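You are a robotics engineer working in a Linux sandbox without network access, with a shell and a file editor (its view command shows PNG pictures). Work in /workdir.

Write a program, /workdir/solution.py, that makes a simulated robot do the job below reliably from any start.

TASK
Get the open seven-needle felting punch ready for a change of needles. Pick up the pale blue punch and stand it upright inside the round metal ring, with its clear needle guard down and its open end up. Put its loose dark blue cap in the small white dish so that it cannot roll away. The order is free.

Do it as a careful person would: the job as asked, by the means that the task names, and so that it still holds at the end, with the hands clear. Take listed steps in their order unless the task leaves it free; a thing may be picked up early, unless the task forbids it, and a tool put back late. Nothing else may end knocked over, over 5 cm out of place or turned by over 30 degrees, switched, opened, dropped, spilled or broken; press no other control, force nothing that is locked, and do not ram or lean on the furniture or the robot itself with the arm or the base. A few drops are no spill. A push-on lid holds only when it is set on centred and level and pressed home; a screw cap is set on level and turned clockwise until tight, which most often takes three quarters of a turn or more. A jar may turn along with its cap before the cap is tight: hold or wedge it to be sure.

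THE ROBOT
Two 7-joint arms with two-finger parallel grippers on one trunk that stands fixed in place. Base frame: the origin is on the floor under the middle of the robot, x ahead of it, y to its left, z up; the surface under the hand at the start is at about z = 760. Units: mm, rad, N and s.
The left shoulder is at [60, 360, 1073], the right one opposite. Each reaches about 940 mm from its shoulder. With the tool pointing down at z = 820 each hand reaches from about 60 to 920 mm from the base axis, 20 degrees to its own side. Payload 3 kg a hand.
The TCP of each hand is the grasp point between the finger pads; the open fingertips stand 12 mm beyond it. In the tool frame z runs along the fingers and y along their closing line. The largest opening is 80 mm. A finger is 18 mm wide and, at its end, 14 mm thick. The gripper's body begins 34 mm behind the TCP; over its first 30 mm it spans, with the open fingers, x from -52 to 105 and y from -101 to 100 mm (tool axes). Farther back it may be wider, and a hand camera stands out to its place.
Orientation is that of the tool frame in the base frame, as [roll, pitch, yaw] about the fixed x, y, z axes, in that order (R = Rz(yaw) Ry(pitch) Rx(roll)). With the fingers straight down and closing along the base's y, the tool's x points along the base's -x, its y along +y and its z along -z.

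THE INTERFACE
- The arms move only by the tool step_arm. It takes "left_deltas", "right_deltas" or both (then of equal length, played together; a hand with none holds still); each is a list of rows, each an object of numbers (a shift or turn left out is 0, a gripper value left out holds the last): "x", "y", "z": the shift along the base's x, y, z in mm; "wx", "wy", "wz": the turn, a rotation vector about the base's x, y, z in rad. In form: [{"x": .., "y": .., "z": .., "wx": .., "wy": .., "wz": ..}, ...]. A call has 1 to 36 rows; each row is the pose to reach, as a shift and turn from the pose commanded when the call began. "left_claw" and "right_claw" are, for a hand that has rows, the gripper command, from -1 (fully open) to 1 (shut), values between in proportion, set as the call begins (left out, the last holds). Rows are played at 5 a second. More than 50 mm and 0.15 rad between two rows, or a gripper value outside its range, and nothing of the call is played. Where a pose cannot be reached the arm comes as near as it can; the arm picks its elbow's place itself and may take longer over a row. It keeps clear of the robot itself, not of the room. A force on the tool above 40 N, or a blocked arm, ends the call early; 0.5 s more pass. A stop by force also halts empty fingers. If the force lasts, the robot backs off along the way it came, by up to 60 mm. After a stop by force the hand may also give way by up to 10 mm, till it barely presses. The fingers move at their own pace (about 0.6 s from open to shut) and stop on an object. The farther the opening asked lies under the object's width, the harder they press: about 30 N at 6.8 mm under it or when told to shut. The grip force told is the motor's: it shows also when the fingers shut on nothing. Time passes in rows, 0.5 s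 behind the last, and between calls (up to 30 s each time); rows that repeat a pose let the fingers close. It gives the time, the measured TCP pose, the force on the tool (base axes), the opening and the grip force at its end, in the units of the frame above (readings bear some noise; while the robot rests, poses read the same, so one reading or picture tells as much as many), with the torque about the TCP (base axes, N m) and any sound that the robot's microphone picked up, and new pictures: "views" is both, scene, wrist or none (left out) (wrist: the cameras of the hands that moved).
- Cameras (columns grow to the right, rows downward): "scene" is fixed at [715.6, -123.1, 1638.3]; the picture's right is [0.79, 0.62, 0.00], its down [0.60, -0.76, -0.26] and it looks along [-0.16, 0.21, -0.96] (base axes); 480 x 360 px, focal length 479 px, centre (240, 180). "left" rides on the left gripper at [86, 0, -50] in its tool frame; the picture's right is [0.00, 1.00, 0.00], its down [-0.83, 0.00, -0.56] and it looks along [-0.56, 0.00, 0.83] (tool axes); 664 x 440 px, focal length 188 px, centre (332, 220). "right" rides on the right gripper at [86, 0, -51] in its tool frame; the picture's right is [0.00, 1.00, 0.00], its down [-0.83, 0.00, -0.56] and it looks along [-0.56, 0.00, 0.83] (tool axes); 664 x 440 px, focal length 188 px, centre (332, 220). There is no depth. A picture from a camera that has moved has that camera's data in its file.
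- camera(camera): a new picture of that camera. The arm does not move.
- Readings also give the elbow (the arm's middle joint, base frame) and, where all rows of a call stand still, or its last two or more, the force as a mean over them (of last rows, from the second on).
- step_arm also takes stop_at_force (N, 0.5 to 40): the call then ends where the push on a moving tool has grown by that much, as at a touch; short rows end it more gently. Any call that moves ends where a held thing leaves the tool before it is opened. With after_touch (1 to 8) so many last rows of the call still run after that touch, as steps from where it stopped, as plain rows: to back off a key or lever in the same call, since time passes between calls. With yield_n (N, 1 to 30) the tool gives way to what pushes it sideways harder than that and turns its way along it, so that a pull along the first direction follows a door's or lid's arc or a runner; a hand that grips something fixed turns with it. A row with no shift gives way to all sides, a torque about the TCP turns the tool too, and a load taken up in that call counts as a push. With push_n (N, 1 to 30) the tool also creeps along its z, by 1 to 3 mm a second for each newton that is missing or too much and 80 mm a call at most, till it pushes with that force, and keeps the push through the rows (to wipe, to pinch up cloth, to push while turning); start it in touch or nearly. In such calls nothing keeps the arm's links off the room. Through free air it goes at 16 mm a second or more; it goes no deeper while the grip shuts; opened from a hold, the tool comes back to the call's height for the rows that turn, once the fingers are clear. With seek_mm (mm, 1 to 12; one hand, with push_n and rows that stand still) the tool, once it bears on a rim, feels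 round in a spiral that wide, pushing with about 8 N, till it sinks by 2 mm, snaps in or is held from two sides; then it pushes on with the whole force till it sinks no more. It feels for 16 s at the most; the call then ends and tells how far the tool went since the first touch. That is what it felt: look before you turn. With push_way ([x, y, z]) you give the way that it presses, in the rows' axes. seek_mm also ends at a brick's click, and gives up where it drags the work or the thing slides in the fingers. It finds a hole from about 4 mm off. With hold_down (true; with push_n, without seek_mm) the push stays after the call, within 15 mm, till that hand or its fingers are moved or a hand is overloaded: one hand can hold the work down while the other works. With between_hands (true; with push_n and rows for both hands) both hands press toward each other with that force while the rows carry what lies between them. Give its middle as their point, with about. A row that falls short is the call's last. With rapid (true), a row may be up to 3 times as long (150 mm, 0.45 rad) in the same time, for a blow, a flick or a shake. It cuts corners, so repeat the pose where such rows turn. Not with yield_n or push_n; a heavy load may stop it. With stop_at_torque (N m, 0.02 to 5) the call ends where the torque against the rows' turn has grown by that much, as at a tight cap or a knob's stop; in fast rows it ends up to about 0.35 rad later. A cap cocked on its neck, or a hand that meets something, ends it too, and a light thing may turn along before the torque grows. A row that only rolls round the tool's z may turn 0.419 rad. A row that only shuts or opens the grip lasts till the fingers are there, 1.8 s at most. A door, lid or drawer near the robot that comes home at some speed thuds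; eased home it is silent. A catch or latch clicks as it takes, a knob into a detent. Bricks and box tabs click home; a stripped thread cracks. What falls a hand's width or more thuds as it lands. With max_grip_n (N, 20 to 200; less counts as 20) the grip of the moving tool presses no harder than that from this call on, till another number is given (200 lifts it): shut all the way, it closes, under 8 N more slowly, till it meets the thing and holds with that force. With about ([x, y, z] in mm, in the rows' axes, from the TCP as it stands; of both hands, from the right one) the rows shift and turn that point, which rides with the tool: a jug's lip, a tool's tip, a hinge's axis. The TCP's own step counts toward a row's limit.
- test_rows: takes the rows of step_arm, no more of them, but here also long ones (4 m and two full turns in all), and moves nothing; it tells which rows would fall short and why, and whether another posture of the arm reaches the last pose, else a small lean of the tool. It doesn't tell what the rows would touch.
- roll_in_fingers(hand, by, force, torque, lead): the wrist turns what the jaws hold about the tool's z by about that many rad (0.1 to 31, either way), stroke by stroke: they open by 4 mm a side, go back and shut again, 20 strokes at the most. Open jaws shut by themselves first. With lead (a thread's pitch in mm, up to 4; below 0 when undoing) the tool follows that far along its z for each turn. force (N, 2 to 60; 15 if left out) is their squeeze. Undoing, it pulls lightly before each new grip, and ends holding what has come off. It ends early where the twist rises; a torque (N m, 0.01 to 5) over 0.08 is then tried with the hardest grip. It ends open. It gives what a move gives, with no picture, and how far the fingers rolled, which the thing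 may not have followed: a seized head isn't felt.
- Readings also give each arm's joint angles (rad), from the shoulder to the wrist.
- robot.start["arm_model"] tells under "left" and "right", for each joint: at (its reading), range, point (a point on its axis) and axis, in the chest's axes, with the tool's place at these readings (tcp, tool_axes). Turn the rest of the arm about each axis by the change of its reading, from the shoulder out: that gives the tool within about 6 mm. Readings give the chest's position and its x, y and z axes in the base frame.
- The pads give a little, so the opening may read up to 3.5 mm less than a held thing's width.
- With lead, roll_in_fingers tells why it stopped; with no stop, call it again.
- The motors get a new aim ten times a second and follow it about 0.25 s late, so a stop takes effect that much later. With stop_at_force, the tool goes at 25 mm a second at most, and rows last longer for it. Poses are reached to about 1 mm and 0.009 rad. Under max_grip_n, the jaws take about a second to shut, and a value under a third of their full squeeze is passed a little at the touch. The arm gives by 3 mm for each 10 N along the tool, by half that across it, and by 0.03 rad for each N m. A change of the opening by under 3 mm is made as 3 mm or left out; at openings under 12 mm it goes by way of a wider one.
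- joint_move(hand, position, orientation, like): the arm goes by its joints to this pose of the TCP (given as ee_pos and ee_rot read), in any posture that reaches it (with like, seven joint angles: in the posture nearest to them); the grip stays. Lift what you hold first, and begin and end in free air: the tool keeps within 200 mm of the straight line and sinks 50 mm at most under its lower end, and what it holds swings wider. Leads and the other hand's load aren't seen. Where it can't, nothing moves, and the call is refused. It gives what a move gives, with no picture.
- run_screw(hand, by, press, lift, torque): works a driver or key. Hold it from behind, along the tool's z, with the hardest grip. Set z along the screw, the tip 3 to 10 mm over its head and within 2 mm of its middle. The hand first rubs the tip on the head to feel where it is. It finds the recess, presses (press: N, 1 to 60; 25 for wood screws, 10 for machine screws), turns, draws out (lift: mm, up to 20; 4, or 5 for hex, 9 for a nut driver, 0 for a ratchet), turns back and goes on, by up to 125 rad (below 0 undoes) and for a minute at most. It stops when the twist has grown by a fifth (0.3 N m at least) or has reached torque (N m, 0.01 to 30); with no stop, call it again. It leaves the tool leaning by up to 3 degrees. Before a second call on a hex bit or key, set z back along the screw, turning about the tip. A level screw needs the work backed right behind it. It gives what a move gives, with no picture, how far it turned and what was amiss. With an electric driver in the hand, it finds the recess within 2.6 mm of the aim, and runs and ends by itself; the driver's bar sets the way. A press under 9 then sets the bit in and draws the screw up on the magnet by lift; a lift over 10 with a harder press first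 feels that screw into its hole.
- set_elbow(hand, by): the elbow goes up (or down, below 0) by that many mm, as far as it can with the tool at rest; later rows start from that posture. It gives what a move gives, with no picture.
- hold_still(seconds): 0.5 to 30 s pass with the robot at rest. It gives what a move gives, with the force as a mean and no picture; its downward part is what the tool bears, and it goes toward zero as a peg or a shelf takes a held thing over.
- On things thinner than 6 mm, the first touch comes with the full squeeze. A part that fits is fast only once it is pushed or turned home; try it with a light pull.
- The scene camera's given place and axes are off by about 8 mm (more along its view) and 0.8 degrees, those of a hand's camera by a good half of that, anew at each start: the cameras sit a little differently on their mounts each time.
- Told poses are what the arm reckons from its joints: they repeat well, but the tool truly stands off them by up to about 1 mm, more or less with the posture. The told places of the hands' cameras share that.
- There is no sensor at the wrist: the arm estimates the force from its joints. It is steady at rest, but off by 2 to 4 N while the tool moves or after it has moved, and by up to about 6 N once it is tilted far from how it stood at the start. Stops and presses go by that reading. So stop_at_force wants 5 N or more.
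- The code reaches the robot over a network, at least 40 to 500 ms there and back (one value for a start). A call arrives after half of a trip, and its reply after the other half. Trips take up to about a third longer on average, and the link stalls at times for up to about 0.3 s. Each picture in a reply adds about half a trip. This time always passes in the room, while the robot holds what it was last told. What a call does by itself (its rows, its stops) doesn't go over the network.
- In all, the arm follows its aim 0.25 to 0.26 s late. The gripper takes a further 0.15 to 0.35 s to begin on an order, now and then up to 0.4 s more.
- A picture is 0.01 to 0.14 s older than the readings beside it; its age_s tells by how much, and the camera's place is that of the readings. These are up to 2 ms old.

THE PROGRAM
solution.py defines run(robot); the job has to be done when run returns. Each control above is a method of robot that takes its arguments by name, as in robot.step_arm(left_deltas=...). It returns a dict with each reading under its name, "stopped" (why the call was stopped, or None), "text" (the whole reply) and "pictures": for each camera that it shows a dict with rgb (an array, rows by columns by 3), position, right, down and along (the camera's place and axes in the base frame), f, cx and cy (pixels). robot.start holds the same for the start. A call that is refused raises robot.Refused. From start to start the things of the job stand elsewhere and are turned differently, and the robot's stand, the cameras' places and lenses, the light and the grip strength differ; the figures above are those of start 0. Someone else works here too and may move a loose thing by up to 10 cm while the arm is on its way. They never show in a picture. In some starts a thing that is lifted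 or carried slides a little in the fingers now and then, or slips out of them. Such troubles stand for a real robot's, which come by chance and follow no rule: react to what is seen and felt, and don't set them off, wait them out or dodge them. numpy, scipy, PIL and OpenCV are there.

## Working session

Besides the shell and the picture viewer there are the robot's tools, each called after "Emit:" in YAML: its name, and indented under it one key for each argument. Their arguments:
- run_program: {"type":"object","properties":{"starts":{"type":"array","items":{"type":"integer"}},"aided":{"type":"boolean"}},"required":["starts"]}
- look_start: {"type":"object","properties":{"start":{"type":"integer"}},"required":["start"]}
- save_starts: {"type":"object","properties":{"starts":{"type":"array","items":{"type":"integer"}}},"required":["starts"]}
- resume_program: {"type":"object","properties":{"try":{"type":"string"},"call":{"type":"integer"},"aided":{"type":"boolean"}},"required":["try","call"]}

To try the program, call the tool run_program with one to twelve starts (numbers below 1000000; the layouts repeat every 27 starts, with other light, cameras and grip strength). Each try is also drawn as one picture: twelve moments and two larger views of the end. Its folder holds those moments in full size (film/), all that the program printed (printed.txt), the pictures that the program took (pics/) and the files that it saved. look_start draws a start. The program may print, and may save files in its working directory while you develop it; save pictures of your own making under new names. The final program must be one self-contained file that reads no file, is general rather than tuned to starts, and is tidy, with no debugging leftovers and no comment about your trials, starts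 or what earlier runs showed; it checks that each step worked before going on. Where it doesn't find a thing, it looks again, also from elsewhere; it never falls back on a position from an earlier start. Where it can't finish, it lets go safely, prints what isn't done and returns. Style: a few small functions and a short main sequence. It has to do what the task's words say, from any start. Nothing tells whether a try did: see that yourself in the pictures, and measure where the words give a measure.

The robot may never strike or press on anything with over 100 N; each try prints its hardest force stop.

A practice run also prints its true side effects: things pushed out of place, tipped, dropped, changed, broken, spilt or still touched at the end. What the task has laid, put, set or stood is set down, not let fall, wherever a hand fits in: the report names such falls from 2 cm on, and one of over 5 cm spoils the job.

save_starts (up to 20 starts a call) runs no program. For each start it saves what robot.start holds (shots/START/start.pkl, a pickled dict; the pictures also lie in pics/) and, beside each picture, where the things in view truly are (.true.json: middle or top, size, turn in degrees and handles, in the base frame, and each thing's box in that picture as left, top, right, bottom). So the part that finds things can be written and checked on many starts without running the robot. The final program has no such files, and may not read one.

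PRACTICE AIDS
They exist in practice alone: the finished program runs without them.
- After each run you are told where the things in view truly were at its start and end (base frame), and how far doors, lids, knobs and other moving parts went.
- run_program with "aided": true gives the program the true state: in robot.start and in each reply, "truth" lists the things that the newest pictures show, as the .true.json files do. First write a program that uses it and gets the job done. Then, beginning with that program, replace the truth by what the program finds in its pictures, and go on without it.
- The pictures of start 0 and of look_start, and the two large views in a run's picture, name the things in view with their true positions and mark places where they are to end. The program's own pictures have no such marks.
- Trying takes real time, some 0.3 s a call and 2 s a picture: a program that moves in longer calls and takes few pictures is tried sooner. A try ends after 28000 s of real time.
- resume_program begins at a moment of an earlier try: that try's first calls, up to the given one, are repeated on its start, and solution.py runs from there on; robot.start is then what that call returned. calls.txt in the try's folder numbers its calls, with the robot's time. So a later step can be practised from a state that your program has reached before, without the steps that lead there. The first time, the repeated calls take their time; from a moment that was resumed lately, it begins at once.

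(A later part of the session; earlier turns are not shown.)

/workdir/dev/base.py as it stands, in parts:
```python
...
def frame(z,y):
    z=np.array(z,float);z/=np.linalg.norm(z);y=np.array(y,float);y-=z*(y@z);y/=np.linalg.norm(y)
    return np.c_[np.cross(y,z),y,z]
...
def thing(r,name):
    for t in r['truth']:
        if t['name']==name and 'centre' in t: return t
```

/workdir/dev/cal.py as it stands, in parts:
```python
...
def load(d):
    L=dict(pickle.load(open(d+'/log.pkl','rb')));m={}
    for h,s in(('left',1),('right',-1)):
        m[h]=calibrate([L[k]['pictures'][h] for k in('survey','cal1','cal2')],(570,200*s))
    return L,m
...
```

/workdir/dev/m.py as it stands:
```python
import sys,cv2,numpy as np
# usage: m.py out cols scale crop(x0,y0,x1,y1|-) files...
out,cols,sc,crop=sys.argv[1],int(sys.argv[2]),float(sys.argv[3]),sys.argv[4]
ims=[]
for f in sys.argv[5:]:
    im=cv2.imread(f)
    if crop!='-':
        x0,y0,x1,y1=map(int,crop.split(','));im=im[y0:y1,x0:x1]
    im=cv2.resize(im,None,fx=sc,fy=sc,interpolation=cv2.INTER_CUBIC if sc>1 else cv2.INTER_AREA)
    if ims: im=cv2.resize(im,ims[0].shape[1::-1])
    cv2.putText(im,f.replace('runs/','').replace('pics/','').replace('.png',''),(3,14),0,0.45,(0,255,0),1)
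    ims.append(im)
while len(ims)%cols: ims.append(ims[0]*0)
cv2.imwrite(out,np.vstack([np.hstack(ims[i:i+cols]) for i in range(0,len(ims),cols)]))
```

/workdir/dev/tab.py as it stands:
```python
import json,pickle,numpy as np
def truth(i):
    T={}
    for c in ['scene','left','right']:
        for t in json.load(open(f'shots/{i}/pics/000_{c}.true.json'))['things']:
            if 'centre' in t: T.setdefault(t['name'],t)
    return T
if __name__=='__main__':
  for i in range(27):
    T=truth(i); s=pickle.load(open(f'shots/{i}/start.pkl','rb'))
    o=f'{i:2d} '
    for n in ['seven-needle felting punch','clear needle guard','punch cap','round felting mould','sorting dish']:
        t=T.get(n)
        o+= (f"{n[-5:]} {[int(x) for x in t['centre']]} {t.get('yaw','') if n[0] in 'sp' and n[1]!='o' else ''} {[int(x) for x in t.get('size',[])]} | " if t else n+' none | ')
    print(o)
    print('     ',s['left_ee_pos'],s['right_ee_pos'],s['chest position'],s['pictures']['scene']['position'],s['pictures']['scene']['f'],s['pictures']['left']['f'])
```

View /workdir/runs/006_start0/film.png

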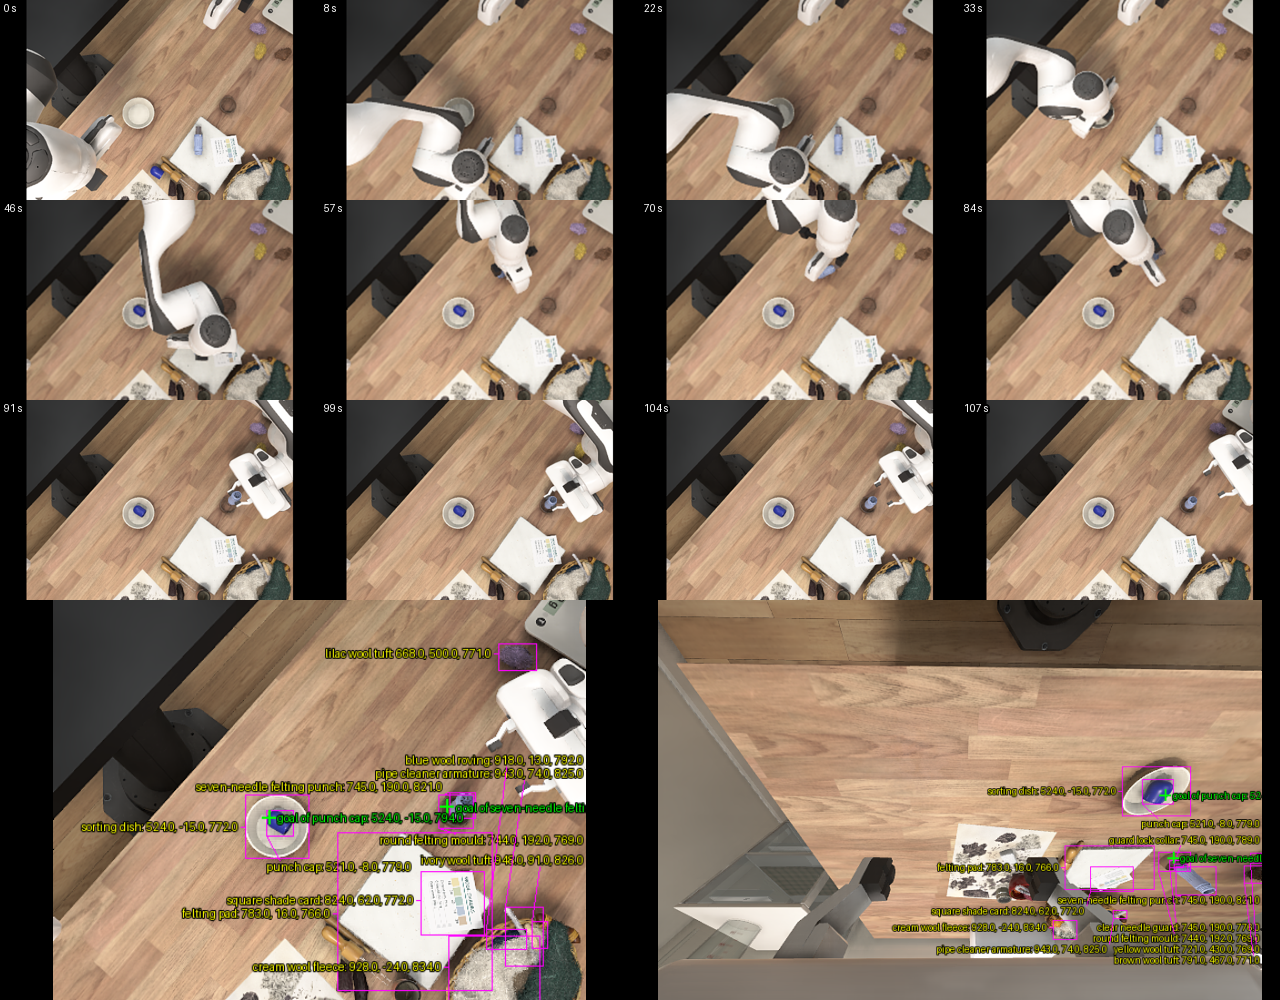

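```bash
cd /workdir; P=runs/006_start0/pics; python3 dev/m.py dev/v.png 4 1.6 222,215,442,415 $P/011_right.png $P/016_right.png $P/026_left.png $P/034_left.png $P/037_left.png $P/041_left.png $P/043_left.png $P/044_left.png $P/045_left.png $P/047_left.png $P/048_left.png $P/049_left.png
```

```text
(no output)
```

View /workdir/dev/v.png

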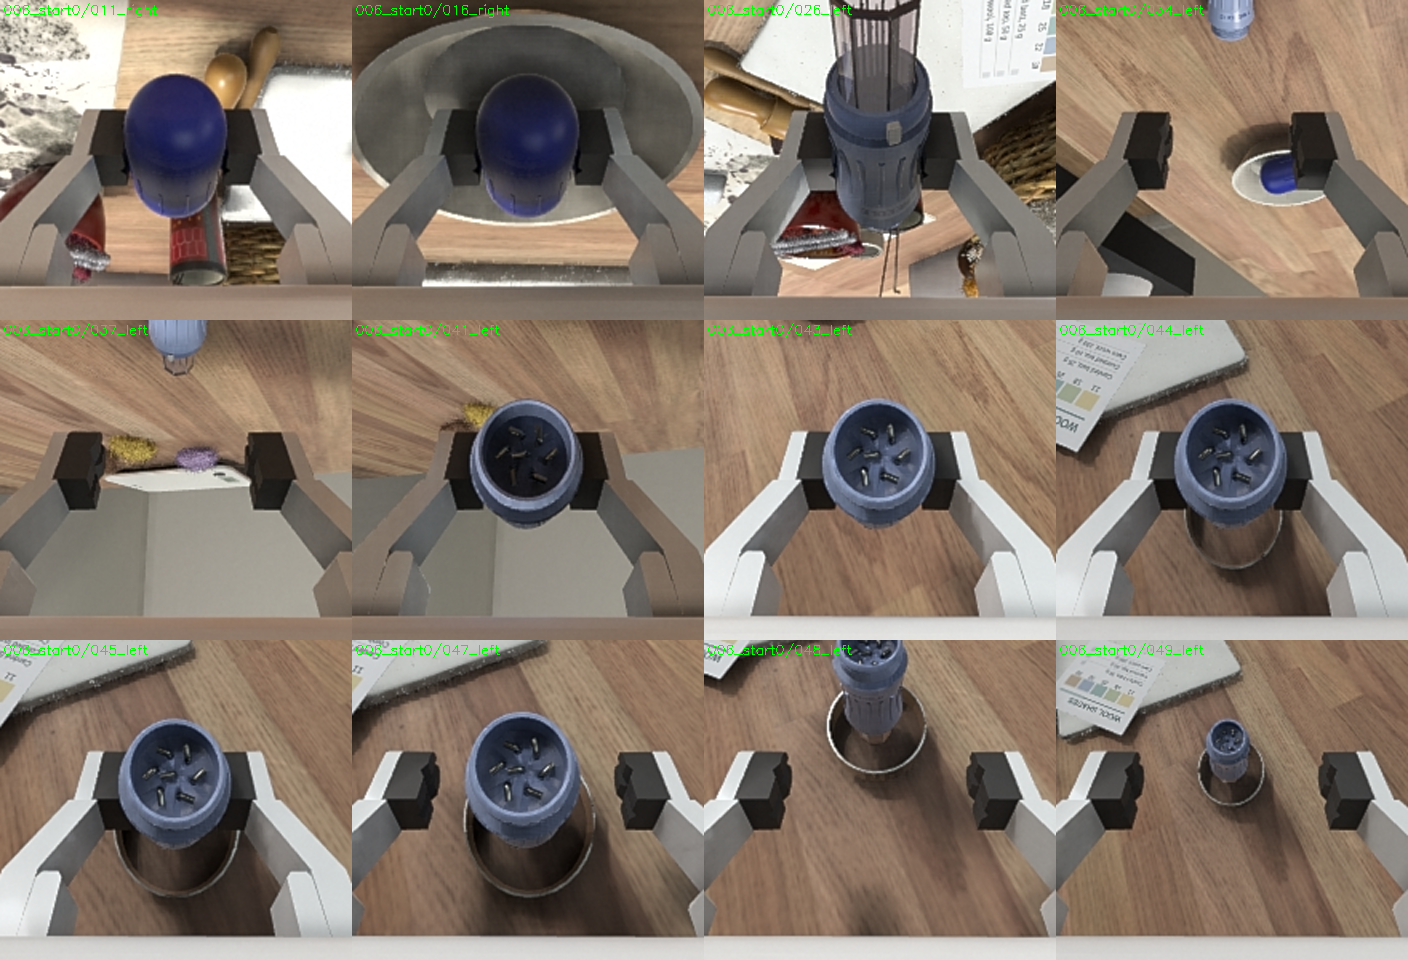

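```bash
cd /workdir; cat > dev/p1_vision.py <<'E'
"""Put the felting punch's cap in the white dish and stand the punch in the metal ring.

Units are mm, rad and N, in the robot's base frame.
"""
from collections import namedtuple

import cv2
import numpy as np
from scipy.optimize import least_squares
from scipy.spatial.transform import Rotation

TABLE = 760.0
UP = np.array([0.0, 0.0, 1.0])
SIDES = {"left": 1, "right": -1}
WORKSPACE = ((280.0, -620.0), (1040.0, 620.0))  # corners of the area that is searched

# Blue parts: profile as (place along the axis, radius), the levels of blueness at which an
# outline is tried, and the range of greenness. Both colours count from the table's own.
# The punch's axis points to its guard, the cap's to its dome.
Solid = namedtuple("Solid", "name profile blue green")
PUNCH = Solid("punch", ((-28, 11.8), (-17.5, 14.3), (27, 14.0), (35, 12.8)),
              (0.44, 0.50, 0.56, 0.62), (-0.13, 0.04))
CAP = Solid("cap", ((-20.5, 14.7), (2, 15.4), (8, 14.7), (13, 12.3), (17, 8.3), (20, 2.5)),
            (0.60, 0.75, 0.90), (-1.0, -0.10))
GUARD_TIP = 61.0  # from the middle of the punch's body

Vessel = namedtuple("Vessel", "name radius height blue")
RING = Vessel("ring", 26.3, 18.0, (-0.35, 0.18))
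DISH = Vessel("dish", 52.0, 24.0, (0.15, 0.55))

Pose = namedtuple("Pose", "middle axis misfit")

ANGLES = np.linspace(0, 2 * np.pi, 32, endpoint=False)
COMPASS = np.c_[np.cos(ANGLES), np.sin(ANGLES)]


class Setback(Exception):
    """A step did not work; the job has to be looked at afresh."""


def direction(yaw, dip=0.0):
    return np.array([np.cos(yaw) * np.cos(dip), np.sin(yaw) * np.cos(dip), -np.sin(dip)])


def bearing(vector):
    return np.arctan2(vector[1], vector[0])


def gap(a, b):
    """Distance between two places as seen from above."""
    return np.hypot(a[0] - b[0], a[1] - b[1])


def blur(image, sigma):
    return cv2.GaussianBlur(image, (0, 0), sigma)


# ---------------------------------------------------------------- pictures

def colours(rgb):
    """Blueness, greenness and brightness of each pixel, on a log scale."""
    r, g, b = np.log(blur(rgb.astype(np.float32), 0.7) + 6).transpose(2, 0, 1)
    return np.dstack([b - r, g - (r + b) / 2, (r + g + b) / 3])


def wood_colour(rgb):
    pixels = colours(rgb)[:260].reshape(-1, 3)
    warm = pixels[:, 0] < np.percentile(pixels[:, 0], 80)
    return np.median(pixels[warm], axis=0)


class Camera:
    """Where a picture was taken from; mount is the camera's shift and turn off its told place."""

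    def __init__(self, picture, mount):
        axes = np.c_[picture["right"], picture["down"], picture["along"]]
        self.place = picture["position"] + axes @ mount[:3]
        self.axes = axes @ Rotation.from_rotvec(mount[3:]).as_matrix()
        self.f, self.centre = picture["f"], np.array([picture["cx"], picture["cy"]]) - 0.5

    def project(self, points):
        local = (points - self.place) @ self.axes
        return self.centre + self.f * local[..., :2] / np.maximum(local[..., 2:], 1e-3)

    def on_level(self, pixels, z):
        flat = (pixels - self.centre) / self.f
        rays = np.concatenate([flat, np.ones_like(flat[..., :1])], axis=-1) @ self.axes.T
        return self.place + rays * (z - self.place[2]) / np.minimum(rays[..., 2:], -1e-3)


class View(Camera):
    """A hand camera's picture, its colours counted from those of the table."""

    def __init__(self, picture, mount, wood):
        super().__init__(picture, mount)
        self.colours = colours(picture["rgb"]) - wood

    def from_above(self, places, z):
        """Colours on the level z at a grid of places, and where the picture shows that level."""
        u, v = self.project(np.dstack([places, np.full(places.shape[:2], z)])).astype(np.float32).transpose(2, 0, 1)
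        height, width = self.colours.shape[:2]
        fingers = (v > 262) & (abs(u - self.centre[0]) > 45) & (abs(u - self.centre[0]) < 215)
        shown = (u > 2) & (u < width - 3) & (v > 2) & (v < 0.83 * height) & ~fingers
        return cv2.remap(self.colours, u, v, cv2.INTER_CUBIC, borderMode=cv2.BORDER_REPLICATE), shown


def grid(low, high, step):
    return np.dstack(np.meshgrid(np.arange(low[0], high[0], step), np.arange(low[1], high[1], step), indexing="ij"))


def grain(view, places):
    """The table's fine texture at these places, and where bare wood is seen."""
    plan, shown = view.from_above(places, TABLE)
    wooden = (abs(plan[..., 0]) < 0.22) & (abs(plan[..., 1]) < 0.1)
    return blur(plan[..., 2], 1.0) - blur(plan[..., 2], 5.0), shown & wooden


def match_grain(first, second, places, reach, half=22):
    """Pixels of two views that show the same patches of the table (places: a 1 mm grid)."""
    (grain_a, wood_a), (grain_b, wood_b) = grain(first, places), grain(second, places)
    found, edge = [], half + reach
    for i in range(edge, places.shape[0] - edge, 28):
        for j in range(edge, places.shape[1] - edge, 28):
            patch = np.s_[i - half:i + half + 1, j - half:j + half + 1]
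            if (wood_a[patch] & wood_b[patch]).mean() > 0.98:
                around = grain_b[i - edge:i + edge + 1, j - edge:j + edge + 1]
                score = cv2.matchTemplate(around, grain_a[patch], cv2.TM_CCOEFF_NORMED)
                if score.max() > 0.6:
                    found.append([[*places[i, j], TABLE], [*(places[i, j] + peak(score) - reach), TABLE]])
    found = np.reshape(found, (-1, 2, 3))
    return first.project(found[:, 0]), second.project(found[:, 1])


def peak(score):
    """Row and column of the highest score, to a fraction of a cell."""
    i, j = np.unravel_index(score.argmax(), score.shape)
    padded = np.pad(score, 1, mode="reflect")
    lines = padded[i:i + 3, j + 1], padded[i + 1, j:j + 3]
    return np.array([i, j]) + [(c - a) / (2 * (2 * b - a - c) + 1e-9) for a, b, c in lines]


def fit_mount(pictures, wood, places):
    """The camera's offset on its mount that makes the table's grain agree in all pictures."""
    mount, spread = np.zeros(6), np.array([5, 5, 5, 0.008, 0.008, 0.008])
    for reach, tolerance in ((28, 3.0), (6, 0.7)):
        views = [View(picture, mount, wood) for picture in pictures]
        pairs = [(i, i - 1, *match_grain(views[i], views[i - 1], places, reach)) for i in range(len(views))]

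        def errors(trial):
            cameras = [Camera(picture, trial) for picture in pictures]
            apart = [cameras[i].on_level(a, TABLE) - cameras[j].on_level(b, TABLE) for i, j, a, b in pairs]
            return np.r_[np.vstack(apart)[:, :2].ravel(), trial / spread]

        fit = least_squares(errors, mount, loss="cauchy", f_scale=tolerance, x_scale=spread)
        mount = fit.x
    return mount if (abs(fit.fun) < 1).sum() > 60 else None


# ---------------------------------------------------------------- finding the ring and the dish

def roundness(plan, shown, radius, step):
    """For each cell, how well the edges around it run along a circle of this radius (-1 to 1)."""
    smooth = blur(plan[..., 2], 0.8)
    slope = np.gradient(smooth, axis=0) + 1j * np.gradient(smooth, axis=1)
    edges = (shown * slope ** 2 / (abs(slope) ** 2 + 0.025 ** 2)).astype(np.complex64)
    cells = np.arange(-int(radius / step) - 4, int(radius / step) + 5)
    offset = cells[:, None] + 1j * cells[None, :]
    band = np.exp(-0.5 * ((abs(offset) - radius / step) / 1.1) ** 2)
    kernel = (band / band.sum() * np.exp(2j * np.angle(offset))).astype(np.complex64)
    return sum(cv2.filter2D(part(edges).copy(), -1, part(kernel).copy(), borderType=cv2.BORDER_CONSTANT)
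               for part in (np.real, np.imag))


def band_mean(mask, inner, outer, step):
    """For each cell, the share of the mask in the band between two radii around it."""
    cells = np.arange(-int(outer / step), int(outer / step) + 1) * step
    distance = np.hypot(cells[:, None], cells[None, :])
    band = ((distance >= inner) & (distance <= outer)).astype(np.float32)
    return cv2.filter2D(mask.astype(np.float32), -1, band / band.sum(), borderType=cv2.BORDER_CONSTANT)


def vessel_score(view, vessel, places, step):
    """For each place, how much the view looks as if the vessel stood there."""
    top, shown = view.from_above(places, TABLE + vessel.height)
    score = roundness(top, shown, vessel.radius, step)
    if vessel is RING:  # its foot shows as a second circle of the same size
        score = 0.8 * score + 0.4 * roundness(*view.from_above(places, TABLE), vessel.radius, step)
    coloured = shown & (top[..., 0] > vessel.blue[0]) & (top[..., 0] < vessel.blue[1]) & (abs(top[..., 1]) < 0.1)
    return score * band_mean(coloured, 0.6 * vessel.radius, 0.9 * vessel.radius, step)


def spot_vessel(views, vessel, corners=WORKSPACE, step=2.0):
    """The best place for the vessel's foot in any of the views, and its score."""
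    places = grid(*corners, step)
    score = np.max([vessel_score(view, vessel, places, step) for view in views], axis=0)
    return np.r_[places[0, 0] + step * peak(score), TABLE], score.max()


# ---------------------------------------------------------------- finding the punch and the cap

def outlines(view, solid):
    """Blobs of the solid's colour, each as how far it extends in every compass direction."""
    blue, green = view.colours[..., 0], view.colours[..., 1]
    for level in solid.blue:
        mask = ((blue > level) & (green > solid.green[0]) & (green < solid.green[1])).astype(np.uint8)
        mask = cv2.morphologyEx(cv2.medianBlur(mask, 3), cv2.MORPH_CLOSE, np.ones((3, 3), np.uint8))
        for contour in cv2.findContours(mask, cv2.RETR_EXTERNAL, cv2.CHAIN_APPROX_SIMPLE)[0]:
            area = cv2.contourArea(contour)
            if area > 30 and area > 0.7 * cv2.contourArea(cv2.convexHull(contour)):
                yield (contour[:, 0] @ COMPASS.T).max(axis=0) + 0.5


def outline_of(view, solid, middle, axis):
    """The outline that the solid would have in this view."""
    along, radius = np.array(solid.profile).T[:, :, None, None]
    across = np.cross(axis, view.axes[:, 0] + 0.3 * view.axes[:, 1])
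    across /= np.linalg.norm(across)
    points = middle + along * axis + radius * (COMPASS @ [across, np.cross(axis, across)])
    return (view.project(points.reshape(-1, 3)) @ COMPASS.T).max(axis=0)


def outline_middle(outline):
    return 2 * outline @ COMPASS / len(COMPASS)


def size_of(outline):
    return outline.mean()


def fit_solid(sights, solid, middle, axis):
    """The pose near this one that explains the outlines of (view, outline) pairs best."""
    start = np.r_[middle, bearing(axis), np.arcsin(np.clip(-axis[2], -0.999, 0.999)), 0.0]

    def errors(p):
        off = [outline_of(view, solid, p[:3], direction(p[3], p[4])) + p[5] - seen for view, seen in sights]
        return np.r_[np.concatenate(off), (p[2] - start[2]) / 4, (p[4] - start[4]) / 0.04, p[5] / 0.25]

    fit = least_squares(errors, start, loss="soft_l1", f_scale=0.8, x_scale=[1, 1, 1, 0.03, 0.03, 1],
                        diff_step=1e-4, max_nfev=25)
    return Pose(fit.x[:3], direction(*fit.x[3:5]), np.sqrt(2 * fit.cost / (len(COMPASS) * len(sights))))


def rest_poses(view, solid, outline):
    """Ways in which the solid could rest so that it shows at this outline's place."""
    pixel = outline_middle(outline)
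    lying = [(view.on_level(pixel, TABLE + 18), direction(yaw)) for yaw in ANGLES[::2]]
    heights = [GUARD_TIP] if solid is PUNCH else [20.5]
    axis = -UP if solid is PUNCH else UP
    return lying + [(view.on_level(pixel, TABLE + h), axis) for h in heights]
E
cat > dev/t_vessel.py <<'E'
import pickle,numpy as np,sys,time,os
sys.path.insert(0,'/workdir/dev');os.chdir('/workdir')
from p1_vision import *
from tab import truth
for i in range(27):
    s=pickle.load(open(f'shots/{i}/start.pkl','rb'));T=truth(i)
    V=[View(s['pictures'][h],np.zeros(6),wood_colour(s['pictures'][h]['rgb'])) for h in SIDES]
    o=f'{i:2d}';t=time.time()
    for ves,n in((RING,'round felting mould'),(DISH,'sorting dish')):
        P=grid(*WORKSPACE,2.);sc=np.max([vessel_score(v,ves,P,2.) for v in V],0);d=np.linalg.norm(P-T[n]['centre'][:2],axis=2)
        p,_=spot_vessel(V,ves)
        o+=f' {ves.name} err {gap(p,T[n]["centre"]):5.1f} true {sc[d<20].max():.2f} false {sc[d>45].max():.2f} at {P[d>45][sc[d>45].argmax()]}'
    print(o)
print(time.time()-t)
E
python3 dev/t_vessel.py
```

```text
 0 ring err   7.0 true 0.71 false 0.34 at [792. 444.] dish err   6.0 true 0.85 false 0.32 at [ 680. -188.]
 1 ring err 493.9 true 0.00 false 0.34 at [790. 404.] dish err 604.3 true 0.25 false 0.33 at [ 886. -356.]
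 2 ring err   5.0 true 0.75 false 0.32 at [822. 376.] dish err   3.7 true 0.80 false 0.32 at [ 902. -360.]
 3 ring err   8.8 true 0.85 false 0.32 at [920.  86.] dish err   1.9 true 0.83 false 0.33 at [ 720. -198.]
 4 ring err  20.7 true 0.75 false 0.40 at [830. 456.] dish err  12.8 true 0.41 false 0.32 at [ 910. -316.]
 5 ring err  12.1 true 0.76 false 0.34 at [836. 426.] dish err   6.4 true 0.74 false 0.31 at [ 774. -222.]
 6 ring err 498.1 true 0.17 false 0.23 at [656. 534.] dish err  10.5 true 0.75 false 0.32 at [ 916. -368.]
 7 ring err   5.7 true 0.64 false 0.29 at [782. 418.] dish err   3.6 true 0.83 false 0.29 at [ 896. -404.]
 8 ring err   4.5 true 0.67 false 0.30 at [874. 360.] dish err   6.0 true 0.80 false 0.34 at [ 964. -374.]
 9 ring err   2.5 true 0.71 false 0.37 at [ 918. -190.] dish err   1.1 true 0.84 false 0.32 at [ 952. -268.]
10 ring err   4.8 true 0.73 false 0.24 at [484. 344.] dish err   3.5 true 0.38 false 0.31 at [ 872. -268.]
11 ring err   4.7 true 0.75 false 0.27 at [744. 152.] dish err   3.2 true 0.83 false 0.33 at [ 904. -314.]
12 ring err   8.9 true 0.70 false 0.29 at [832. 456.] dish err  19.7 true 0.83 false 0.31 at [ 882. -350.]
13 ring err   5.9 true 0.78 false 0.34 at [792. 448.] dish err   2.8 true 0.80 false 0.33 at [ 674. -194.]
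14 ring err  13.3 true 0.79 false 0.33 at [842. 442.] dish err   7.2 true 0.84 false 0.31 at [ 956. -208.]
15 ring err 517.9 true 0.43 false 0.46 at [846. 468.] dish err   1.8 true 0.85 false 0.32 at [798.  42.]
16 ring err  11.7 true 0.81 false 0.48 at [842. 414.] dish err   6.0 true 0.81 false 0.31 at [ 908. -360.]
17 ring err  17.9 true 0.67 false 0.31 at [832. 412.] dish err  15.4 true 0.87 false 0.35 at [ 902. -318.]
18 ring err   5.7 true 0.85 false 0.30 at [752. 492.] dish err   9.3 true 0.85 false 0.31 at [ 854. -310.]
19 ring err   6.1 true 0.79 false 0.29 at [830. 140.] dish err   4.8 true 0.84 false 0.33 at [ 890. -312.]
20 ring err   6.0 true 0.72 false 0.29 at [ 800. -190.] dish err   5.7 true 0.88 false 0.30 at [ 908. -366.]
21 ring err  18.9 true 0.74 false 0.40 at [840. 424.] dish err   5.3 true 0.79 false 0.32 at [ 770. -242.]
22 ring err   1.5 true 0.66 false 0.30 at [ 912. -134.] dish err 402.6 true 0.05 false 0.31 at [798.  32.]
23 ring err   2.1 true 0.73 false 0.34 at [ 914. -132.] dish err   1.1 true 0.85 false 0.28 at [ 762. -208.]
24 ring err   3.8 true 0.75 false 0.31 at [904. -86.] dish err   8.2 true 0.85 false 0.29 at [ 720. -134.]
25 ring err   8.1 true 0.75 false 0.33 at [762.  90.] dish err   8.5 true 0.85 false 0.33 at [678. 536.]
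26 ring err  11.3 true 0.71 false 0.28 at [876. 432.] dish err   4.9 true 0.81 false 0.32 at [ 962. -302.]
2.144665479660034
```

```bash
cd /workdir; python3 - <<'E'
s=open('dev/p1_vision.py').read()
s=s[:s.index('def outline_middle')]
s+='''def outline_middle(outline):
    return 2 * outline @ COMPASS / len(COMPASS)


def fit_solid(sights, solid, guess):
    """The pose near the guess that best explains the outlines of (view, outline) pairs."""
    start = np.r_[guess.middle, bearing(guess.axis), np.arcsin(np.clip(-guess.axis[2], -1, 1)), 0.0]
    firmness = np.array([0, 0, 1 / 4, 0, 1 / 0.04, 1 / 0.25])

    def errors(change):
        p = start + change
        off = [outline_of(view, solid, p[:3], direction(p[3], p[4])) + p[5] - seen for view, seen in sights]
        return np.r_[np.concatenate(off), change * firmness]

    fit = least_squares(errors, np.zeros(6), loss="soft_l1", f_scale=0.8, x_scale=[1, 1, 1, 0.03, 0.03, 1],
                        ftol=1e-3, max_nfev=20)
    p = start + fit.x
    return Pose(p[:3], direction(p[3], p[4]), np.sqrt(2 * fit.cost / (len(COMPASS) * len(sights))))


def rough_poses(view, solid, outline):
    """Ways in which the solid could lie or stand to show about this outline, likeliest first."""
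    pixel = outline_middle(outline)
    standing = (GUARD_TIP, -UP) if solid is PUNCH else (20.5, UP)
    poses = []
    for height, axis in [(18.0, direction(yaw)) for yaw in ANGLES[::2]] + [standing]:
        middle = view.on_level(pixel, TABLE + height)
        off = outline_of(view, solid, middle, axis) - outline
        poses.append(Pose(middle, axis, np.sqrt(np.mean((off - COMPASS @ outline_middle(off)) ** 2))))
    return sorted(poses, key=lambda pose: pose.misfit)


def spot_solid(view, solid, corners=WORKSPACE):
    """The solid's pose in one view and the outline that it shows, or None."""
    best, best_doubt = None, 1.0
    for outline in outlines(view, solid):
        place = view.on_level(outline_middle(outline), TABLE + 18)[:2]
        if (place < corners[0]).any() or (place > corners[1]).any():
            continue
        for guess in rough_poses(view, solid, outline)[:4]:
            if guess.misfit < 0.25 * outline.mean():
                pose = fit_solid([(view, outline)], solid, guess)
                doubt = pose.misfit / (0.5 + 0.03 * outline.mean())
                if doubt < best_doubt:
                    best, best_doubt = (pose, outline), doubt
    return best


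def guard_sign(view, pose):
    """Above 0 where the dark, striped guard shows at the end that the pose's axis points to."""
    across = np.cross(pose.axis, pose.middle - view.place)
    across *= 1 / np.linalg.norm(across)
    marks = []
    for along in (np.arange(43.0, 59.0), np.arange(-51.0, -35.0)):
        points = pose.middle + along[:, None, None] * pose.axis + np.arange(-16.0, 17.0)[:, None] * across
        u, v = view.project(points).astype(np.float32).transpose(2, 0, 1)
        stripe = cv2.remap(view.colours, u, v, cv2.INTER_LINEAR, borderMode=cv2.BORDER_REPLICATE)[..., 2].mean(axis=0)
        inner = stripe[9:-9].mean()
        marks.append(min(stripe[:5].mean(), stripe[-5:].mean()) - inner + abs(np.diff(stripe)).sum() / 4)
    return marks[0] - marks[1]
'''
open('dev/p1_vision.py','w').write(s)
E
cat > dev/t_solid.py <<'E'
import pickle,numpy as np,sys,time,os,json
sys.path.insert(0,'/workdir/dev');os.chdir('/workdir')
from p1_vision import *
from base import thing
from tab import truth
np.set_printoptions(precision=1,suppress=True)
def rep(v,sol,c,yaw):
    t=time.time();r=spot_solid(v,sol)
    if r is None: return 'none'
    p,o=r;e=(np.degrees(bearing(p.axis))-yaw+180)%360-180
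    g=''
    if sol is PUNCH: g=f'g{guard_sign(v,p):.2f}'
    return f'{p.middle-c} yaw{e:.0f} dip{np.degrees(np.arcsin(-p.axis[2])):.0f} m{p.misfit:.2f} s{o.mean():.0f} {g}'
for st in(0,11,8):
    L=dict(pickle.load(open(f'runs/005_start{st}/log.pkl','rb')));m={};w={}
    for h,s in SIDES.items():
        w[h]=wood_colour(L['survey']['pictures'][h]['rgb']);t=time.time()
        m[h]=fit_mount([L[k]['pictures'][h] for k in('survey','cal1','cal2')],w[h],grid((350,200*s-220),(790,200*s+220),1.))
        print(m[h][:3],np.degrees(m[h][3:]),w[h]*100,round(time.time()-t,1))
    pickle.dump((m,w),open(f'dev/mw{st}.pkl','wb'))
    P=thing(L['survey'],'seven-needle felting punch')['centre'];C=thing(L['survey'],'punch cap')['centre']
    for tag,h,sol in[('survey','left',PUNCH),('survey','right',CAP),('cap1','right',CAP),('cap2','right',CAP),('cap3','right',CAP),('cap3','right',PUNCH),('punch1','left',PUNCH),('punch2','left',PUNCH),('punch3','left',PUNCH)]:
        print(st,tag,sol.name,rep(View(L[tag]['pictures'][h],m[h],w[h]),sol,P if sol is PUNCH else C,126 if sol is PUNCH else 185))
def load_pic(f):
    d=json.load(open(f+'.json'));d={k:np.array(v) for k,v in d.items()};d['rgb']=cv2.imread(f+'.png')[...,::-1];return d
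m,w=pickle.load(open('dev/mw0.pkl','rb'))
for n,c in(('032',[558,197,774.3]),('034',[558,197,774.3]),('037',[558,197,774.3]),('048',[745,190,821]),('049',[745,190,821])):
    print(n,rep(View(load_pic(f'runs/006_start0/pics/{n}_left'),m['left'],w['left']),PUNCH,c,66))
bad=0
for i in range(27):
    s=pickle.load(open(f'shots/{i}/start.pkl','rb'));T=truth(i);o=''
    for h in SIDES:
        v=View(s['pictures'][h],np.zeros(6),wood_colour(s['pictures'][h]['rgb']))
        for sol,n in((PUNCH,'seven-needle felting punch'),(CAP,'punch cap')):
            r=spot_solid(v,sol); o+=' -' if r is None else ' ok' if gap(r[0].middle,T[n]['centre'])<30 else f' BAD{sol.name}{r[0].middle}{r[0].misfit:.2f}/{r[1].mean():.0f}'
    print(i,o,end=';')
E
time python3 dev/t_solid.py
```

```text
[ 0.8 -3.1 -1.2] [-0.2 -0.2  0. ] [-39.6   1.2 492.3] 1.8
[-0.1 -2.  -3.5] [0.1 0.2 0.1] [-41.1   0.8 499.4] 1.1
0 survey punch [11.9 -8.7 -9. ] yaw6 dip-6 m0.54 s10 g0.65
0 survey cap [8.1 0.6 2.8] yaw178 dip0 m0.25 s9 
0 cap1 cap [-2.2  0.2  2.4] yaw-2 dip-2 m0.41 s21 
0 cap2 cap [-3.1  0.3  2.2] yaw-1 dip1 m0.71 s28 
0 cap3 cap [ 0.1  1.9 -2.5] yaw1 dip-2 m0.54 s20 
0 cap3 punch [ 2.5  6.3 -4.5] yaw-0 dip-0 m0.36 s19 g0.39
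0 punch1 punch [ 3.2 -3.6 -8.3] yaw-0 dip-0 m0.52 s27 g0.57
0 punch2 punch [ 1.1 -0.2 -1.3] yaw-1 dip-1 m0.71 s37 g0.30
0 punch3 punch [ 7.8 -2.2 -8.6] yaw1 dip-0 m0.48 s25 g0.64
[-3.1 -2.8  2.6] [ 0.3 -0.1 -0.1] [-43.3   1.6 490.6] 1.5
[-0.2  0.9  3.7] [-0.1  0.   0.1] [-44.1   0.5 480.4] 1.1
11 survey punch [13.2 -8.6 -8.7] yaw10 dip-12 m0.54 s9 g0.51
11 survey cap [9.4 1.3 4.2] yaw178 dip-0 m0.35 s8 
11 cap1 cap [-0.3  0.7  1.1] yaw-1 dip-1 m0.36 s21 
11 cap2 cap [-1.7  0.5  2.3] yaw-1 dip0 m0.66 s29 
11 cap3 cap [-0.9 -0.8  3.5] yaw2 dip-2 m0.48 s22 
11 cap3 punch [-4.4  9.9 -1.1] yaw179 dip-0 m0.46 s20 g-0.12
11 punch1 punch [ 0.5 -0.7 -0.3] yaw-0 dip-1 m0.80 s27 g0.30
11 punch2 punch [-1.5  1.9  2.4] yaw-0 dip-4 m1.09 s34 g0.65
11 punch3 punch [ 2.6 -0.3 -3. ] yaw0 dip0 m0.65 s26 g0.64
[-2.4  4.6 -2.1] [-0.2  0.1 -0.3] [-40.9   3.3 478.5] 1.6
[-0.7  4.4 -3.2] [0.1 0.7 0.2] [-56.    0.7 489.1] 1.4
8 survey punch none
8 survey cap [9.6 0.2 3.3] yaw177 dip-0 m0.21 s8 
8 cap1 cap [-2.7  0.3  3.4] yaw-1 dip-1 m0.34 s21 
8 cap2 cap [-3.1  0.5  2.8] yaw-1 dip-0 m0.59 s28 
8 cap3 cap [-1.3 -0.2  2.9] yaw2 dip-2 m0.52 s21 
8 cap3 punch [ 2.7  8.9 -4.6] yaw-1 dip-0 m0.46 s19 g0.43
8 punch1 punch [-5.2  5.6  6.2] yaw-1 dip-5 m0.94 s24 g0.84
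8 punch2 punch [-2.3  2.6  2.5] yaw0 dip-4 m1.25 s29 g1.48
8 punch3 punch [ 7.1 -3.2 -8.5] yaw1 dip-0 m0.50 s25 g0.66
032 none
034 [-0.9 -2.7 -3.6] yaw1 dip-3 m0.68 s28 g0.13
037 [ 0.6  1.  -0.6] yaw0 dip-0 m0.41 s35 g-0.05
048 [-1.7 -1.2 -0.5] yaw120 dip87 m0.39 s31 g-0.06
049 [-0.8  0.6  0.5] yaw143 dip88 m0.48 s16 g-1.26
0  ok ok ok ok;1  ok ok ok ok;2  ok ok ok ok;3  ok ok ok ok;4  ok ok ok ok;5  ok ok ok ok;6  ok ok ok ok;7  ok ok ok ok;8  ok ok ok ok;9  ok ok ok ok;10  ok ok ok ok;11  ok ok ok ok;12  ok ok ok ok;13  ok ok ok ok;14  ok ok ok ok;15  ok ok ok ok;16  ok ok ok ok;17  ok ok ok ok;18  ok ok ok ok;19  ok ok - ok;20  - ok ok ok;21  ok ok - ok;22  ok ok ok ok;23  ok ok - ok;24  ok ok - ok;25  ok ok BADpunch[772.8  -1.4 760.6]0.64/13 ok;26  - ok ok ok;
real	0m38.823s
user	0m38.066s
sys	0m1.340s
```

```bash
cd /workdir; cat > dev/t_mask.py <<'E'
import pickle,numpy as np,sys,time,os,json
sys.path.insert(0,'/workdir/dev');os.chdir('/workdir')
from p1_vision import *
from base import thing
def load_pic(f):
    d=json.load(open(f+'.json'));d={k:np.array(v) for k,v in d.items()};d['rgb']=cv2.imread(f+'.png')[...,::-1];return d
def tile(pic,m,w,sol,c,yaw):
    v=View(pic,m,w);c=np.array(c,float);ax=direction(np.radians(yaw));o=outline_of(v,sol,c,ax);u=outline_middle(o);r=o.mean()*2.0;S=230/(2*r)
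    M=np.array([[S,0,115-S*u[0]],[0,S,115-S*u[1]]])
    a=cv2.warpAffine(np.ascontiguousarray(pic['rgb'][...,::-1]),M,(230,230),flags=cv2.INTER_CUBIC)
    b=cv2.warpAffine(v.colours[...,0],M,(230,230),flags=cv2.INTER_CUBIC)
    b=cv2.applyColorMap(np.clip(b/(0.8 if sol is PUNCH else 1.5)*255,0,255).astype(np.uint8),cv2.COLORMAP_TURBO)
    for k in range(32):
        p=np.linalg.solve(COMPASS[[k,k-1]],o[[k,k-1]]);q=np.linalg.solve(COMPASS[[k-1,k-2]],o[[k-1,k-2]])
        cv2.line(b,tuple((M@np.r_[p,1]).round().astype(int)),tuple((M@np.r_[q,1]).round().astype(int)),(255,255,255),1)
    return np.vstack([a,b])
T=[]
for st,tag,h,sol in[(0,'punch1','left',PUNCH),(0,'punch3','left',PUNCH),(11,'punch1','left',PUNCH),(8,'punch1','left',PUNCH),(8,'survey','left',PUNCH),(0,'cap1','right',CAP),(8,'cap2','right',CAP),(11,'cap3','right',CAP)]:
    L=dict(pickle.load(open(f'runs/005_start{st}/log.pkl','rb')));m,w=pickle.load(open(f'dev/mw{st}.pkl','rb'))
    c=thing(L['survey'],'seven-needle felting punch' if sol is PUNCH else 'punch cap')['centre']
    T.append(tile(L[tag]['pictures'][h],m[h],w[h],sol,c,126 if sol is PUNCH else 185))
m,w=pickle.load(open('dev/mw0.pkl','rb'))
for n in('031','032','034','037'):
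    T.append(tile(load_pic(f'runs/006_start0/pics/{n}_left'),m['left'],w['left'],PUNCH,[558,197,774.3],66))
cv2.imwrite('dev/v.png',np.vstack([np.hstack(T[:6]),np.hstack(T[6:])]))
E
python3 dev/t_mask.py
```

```text
(no output)
```

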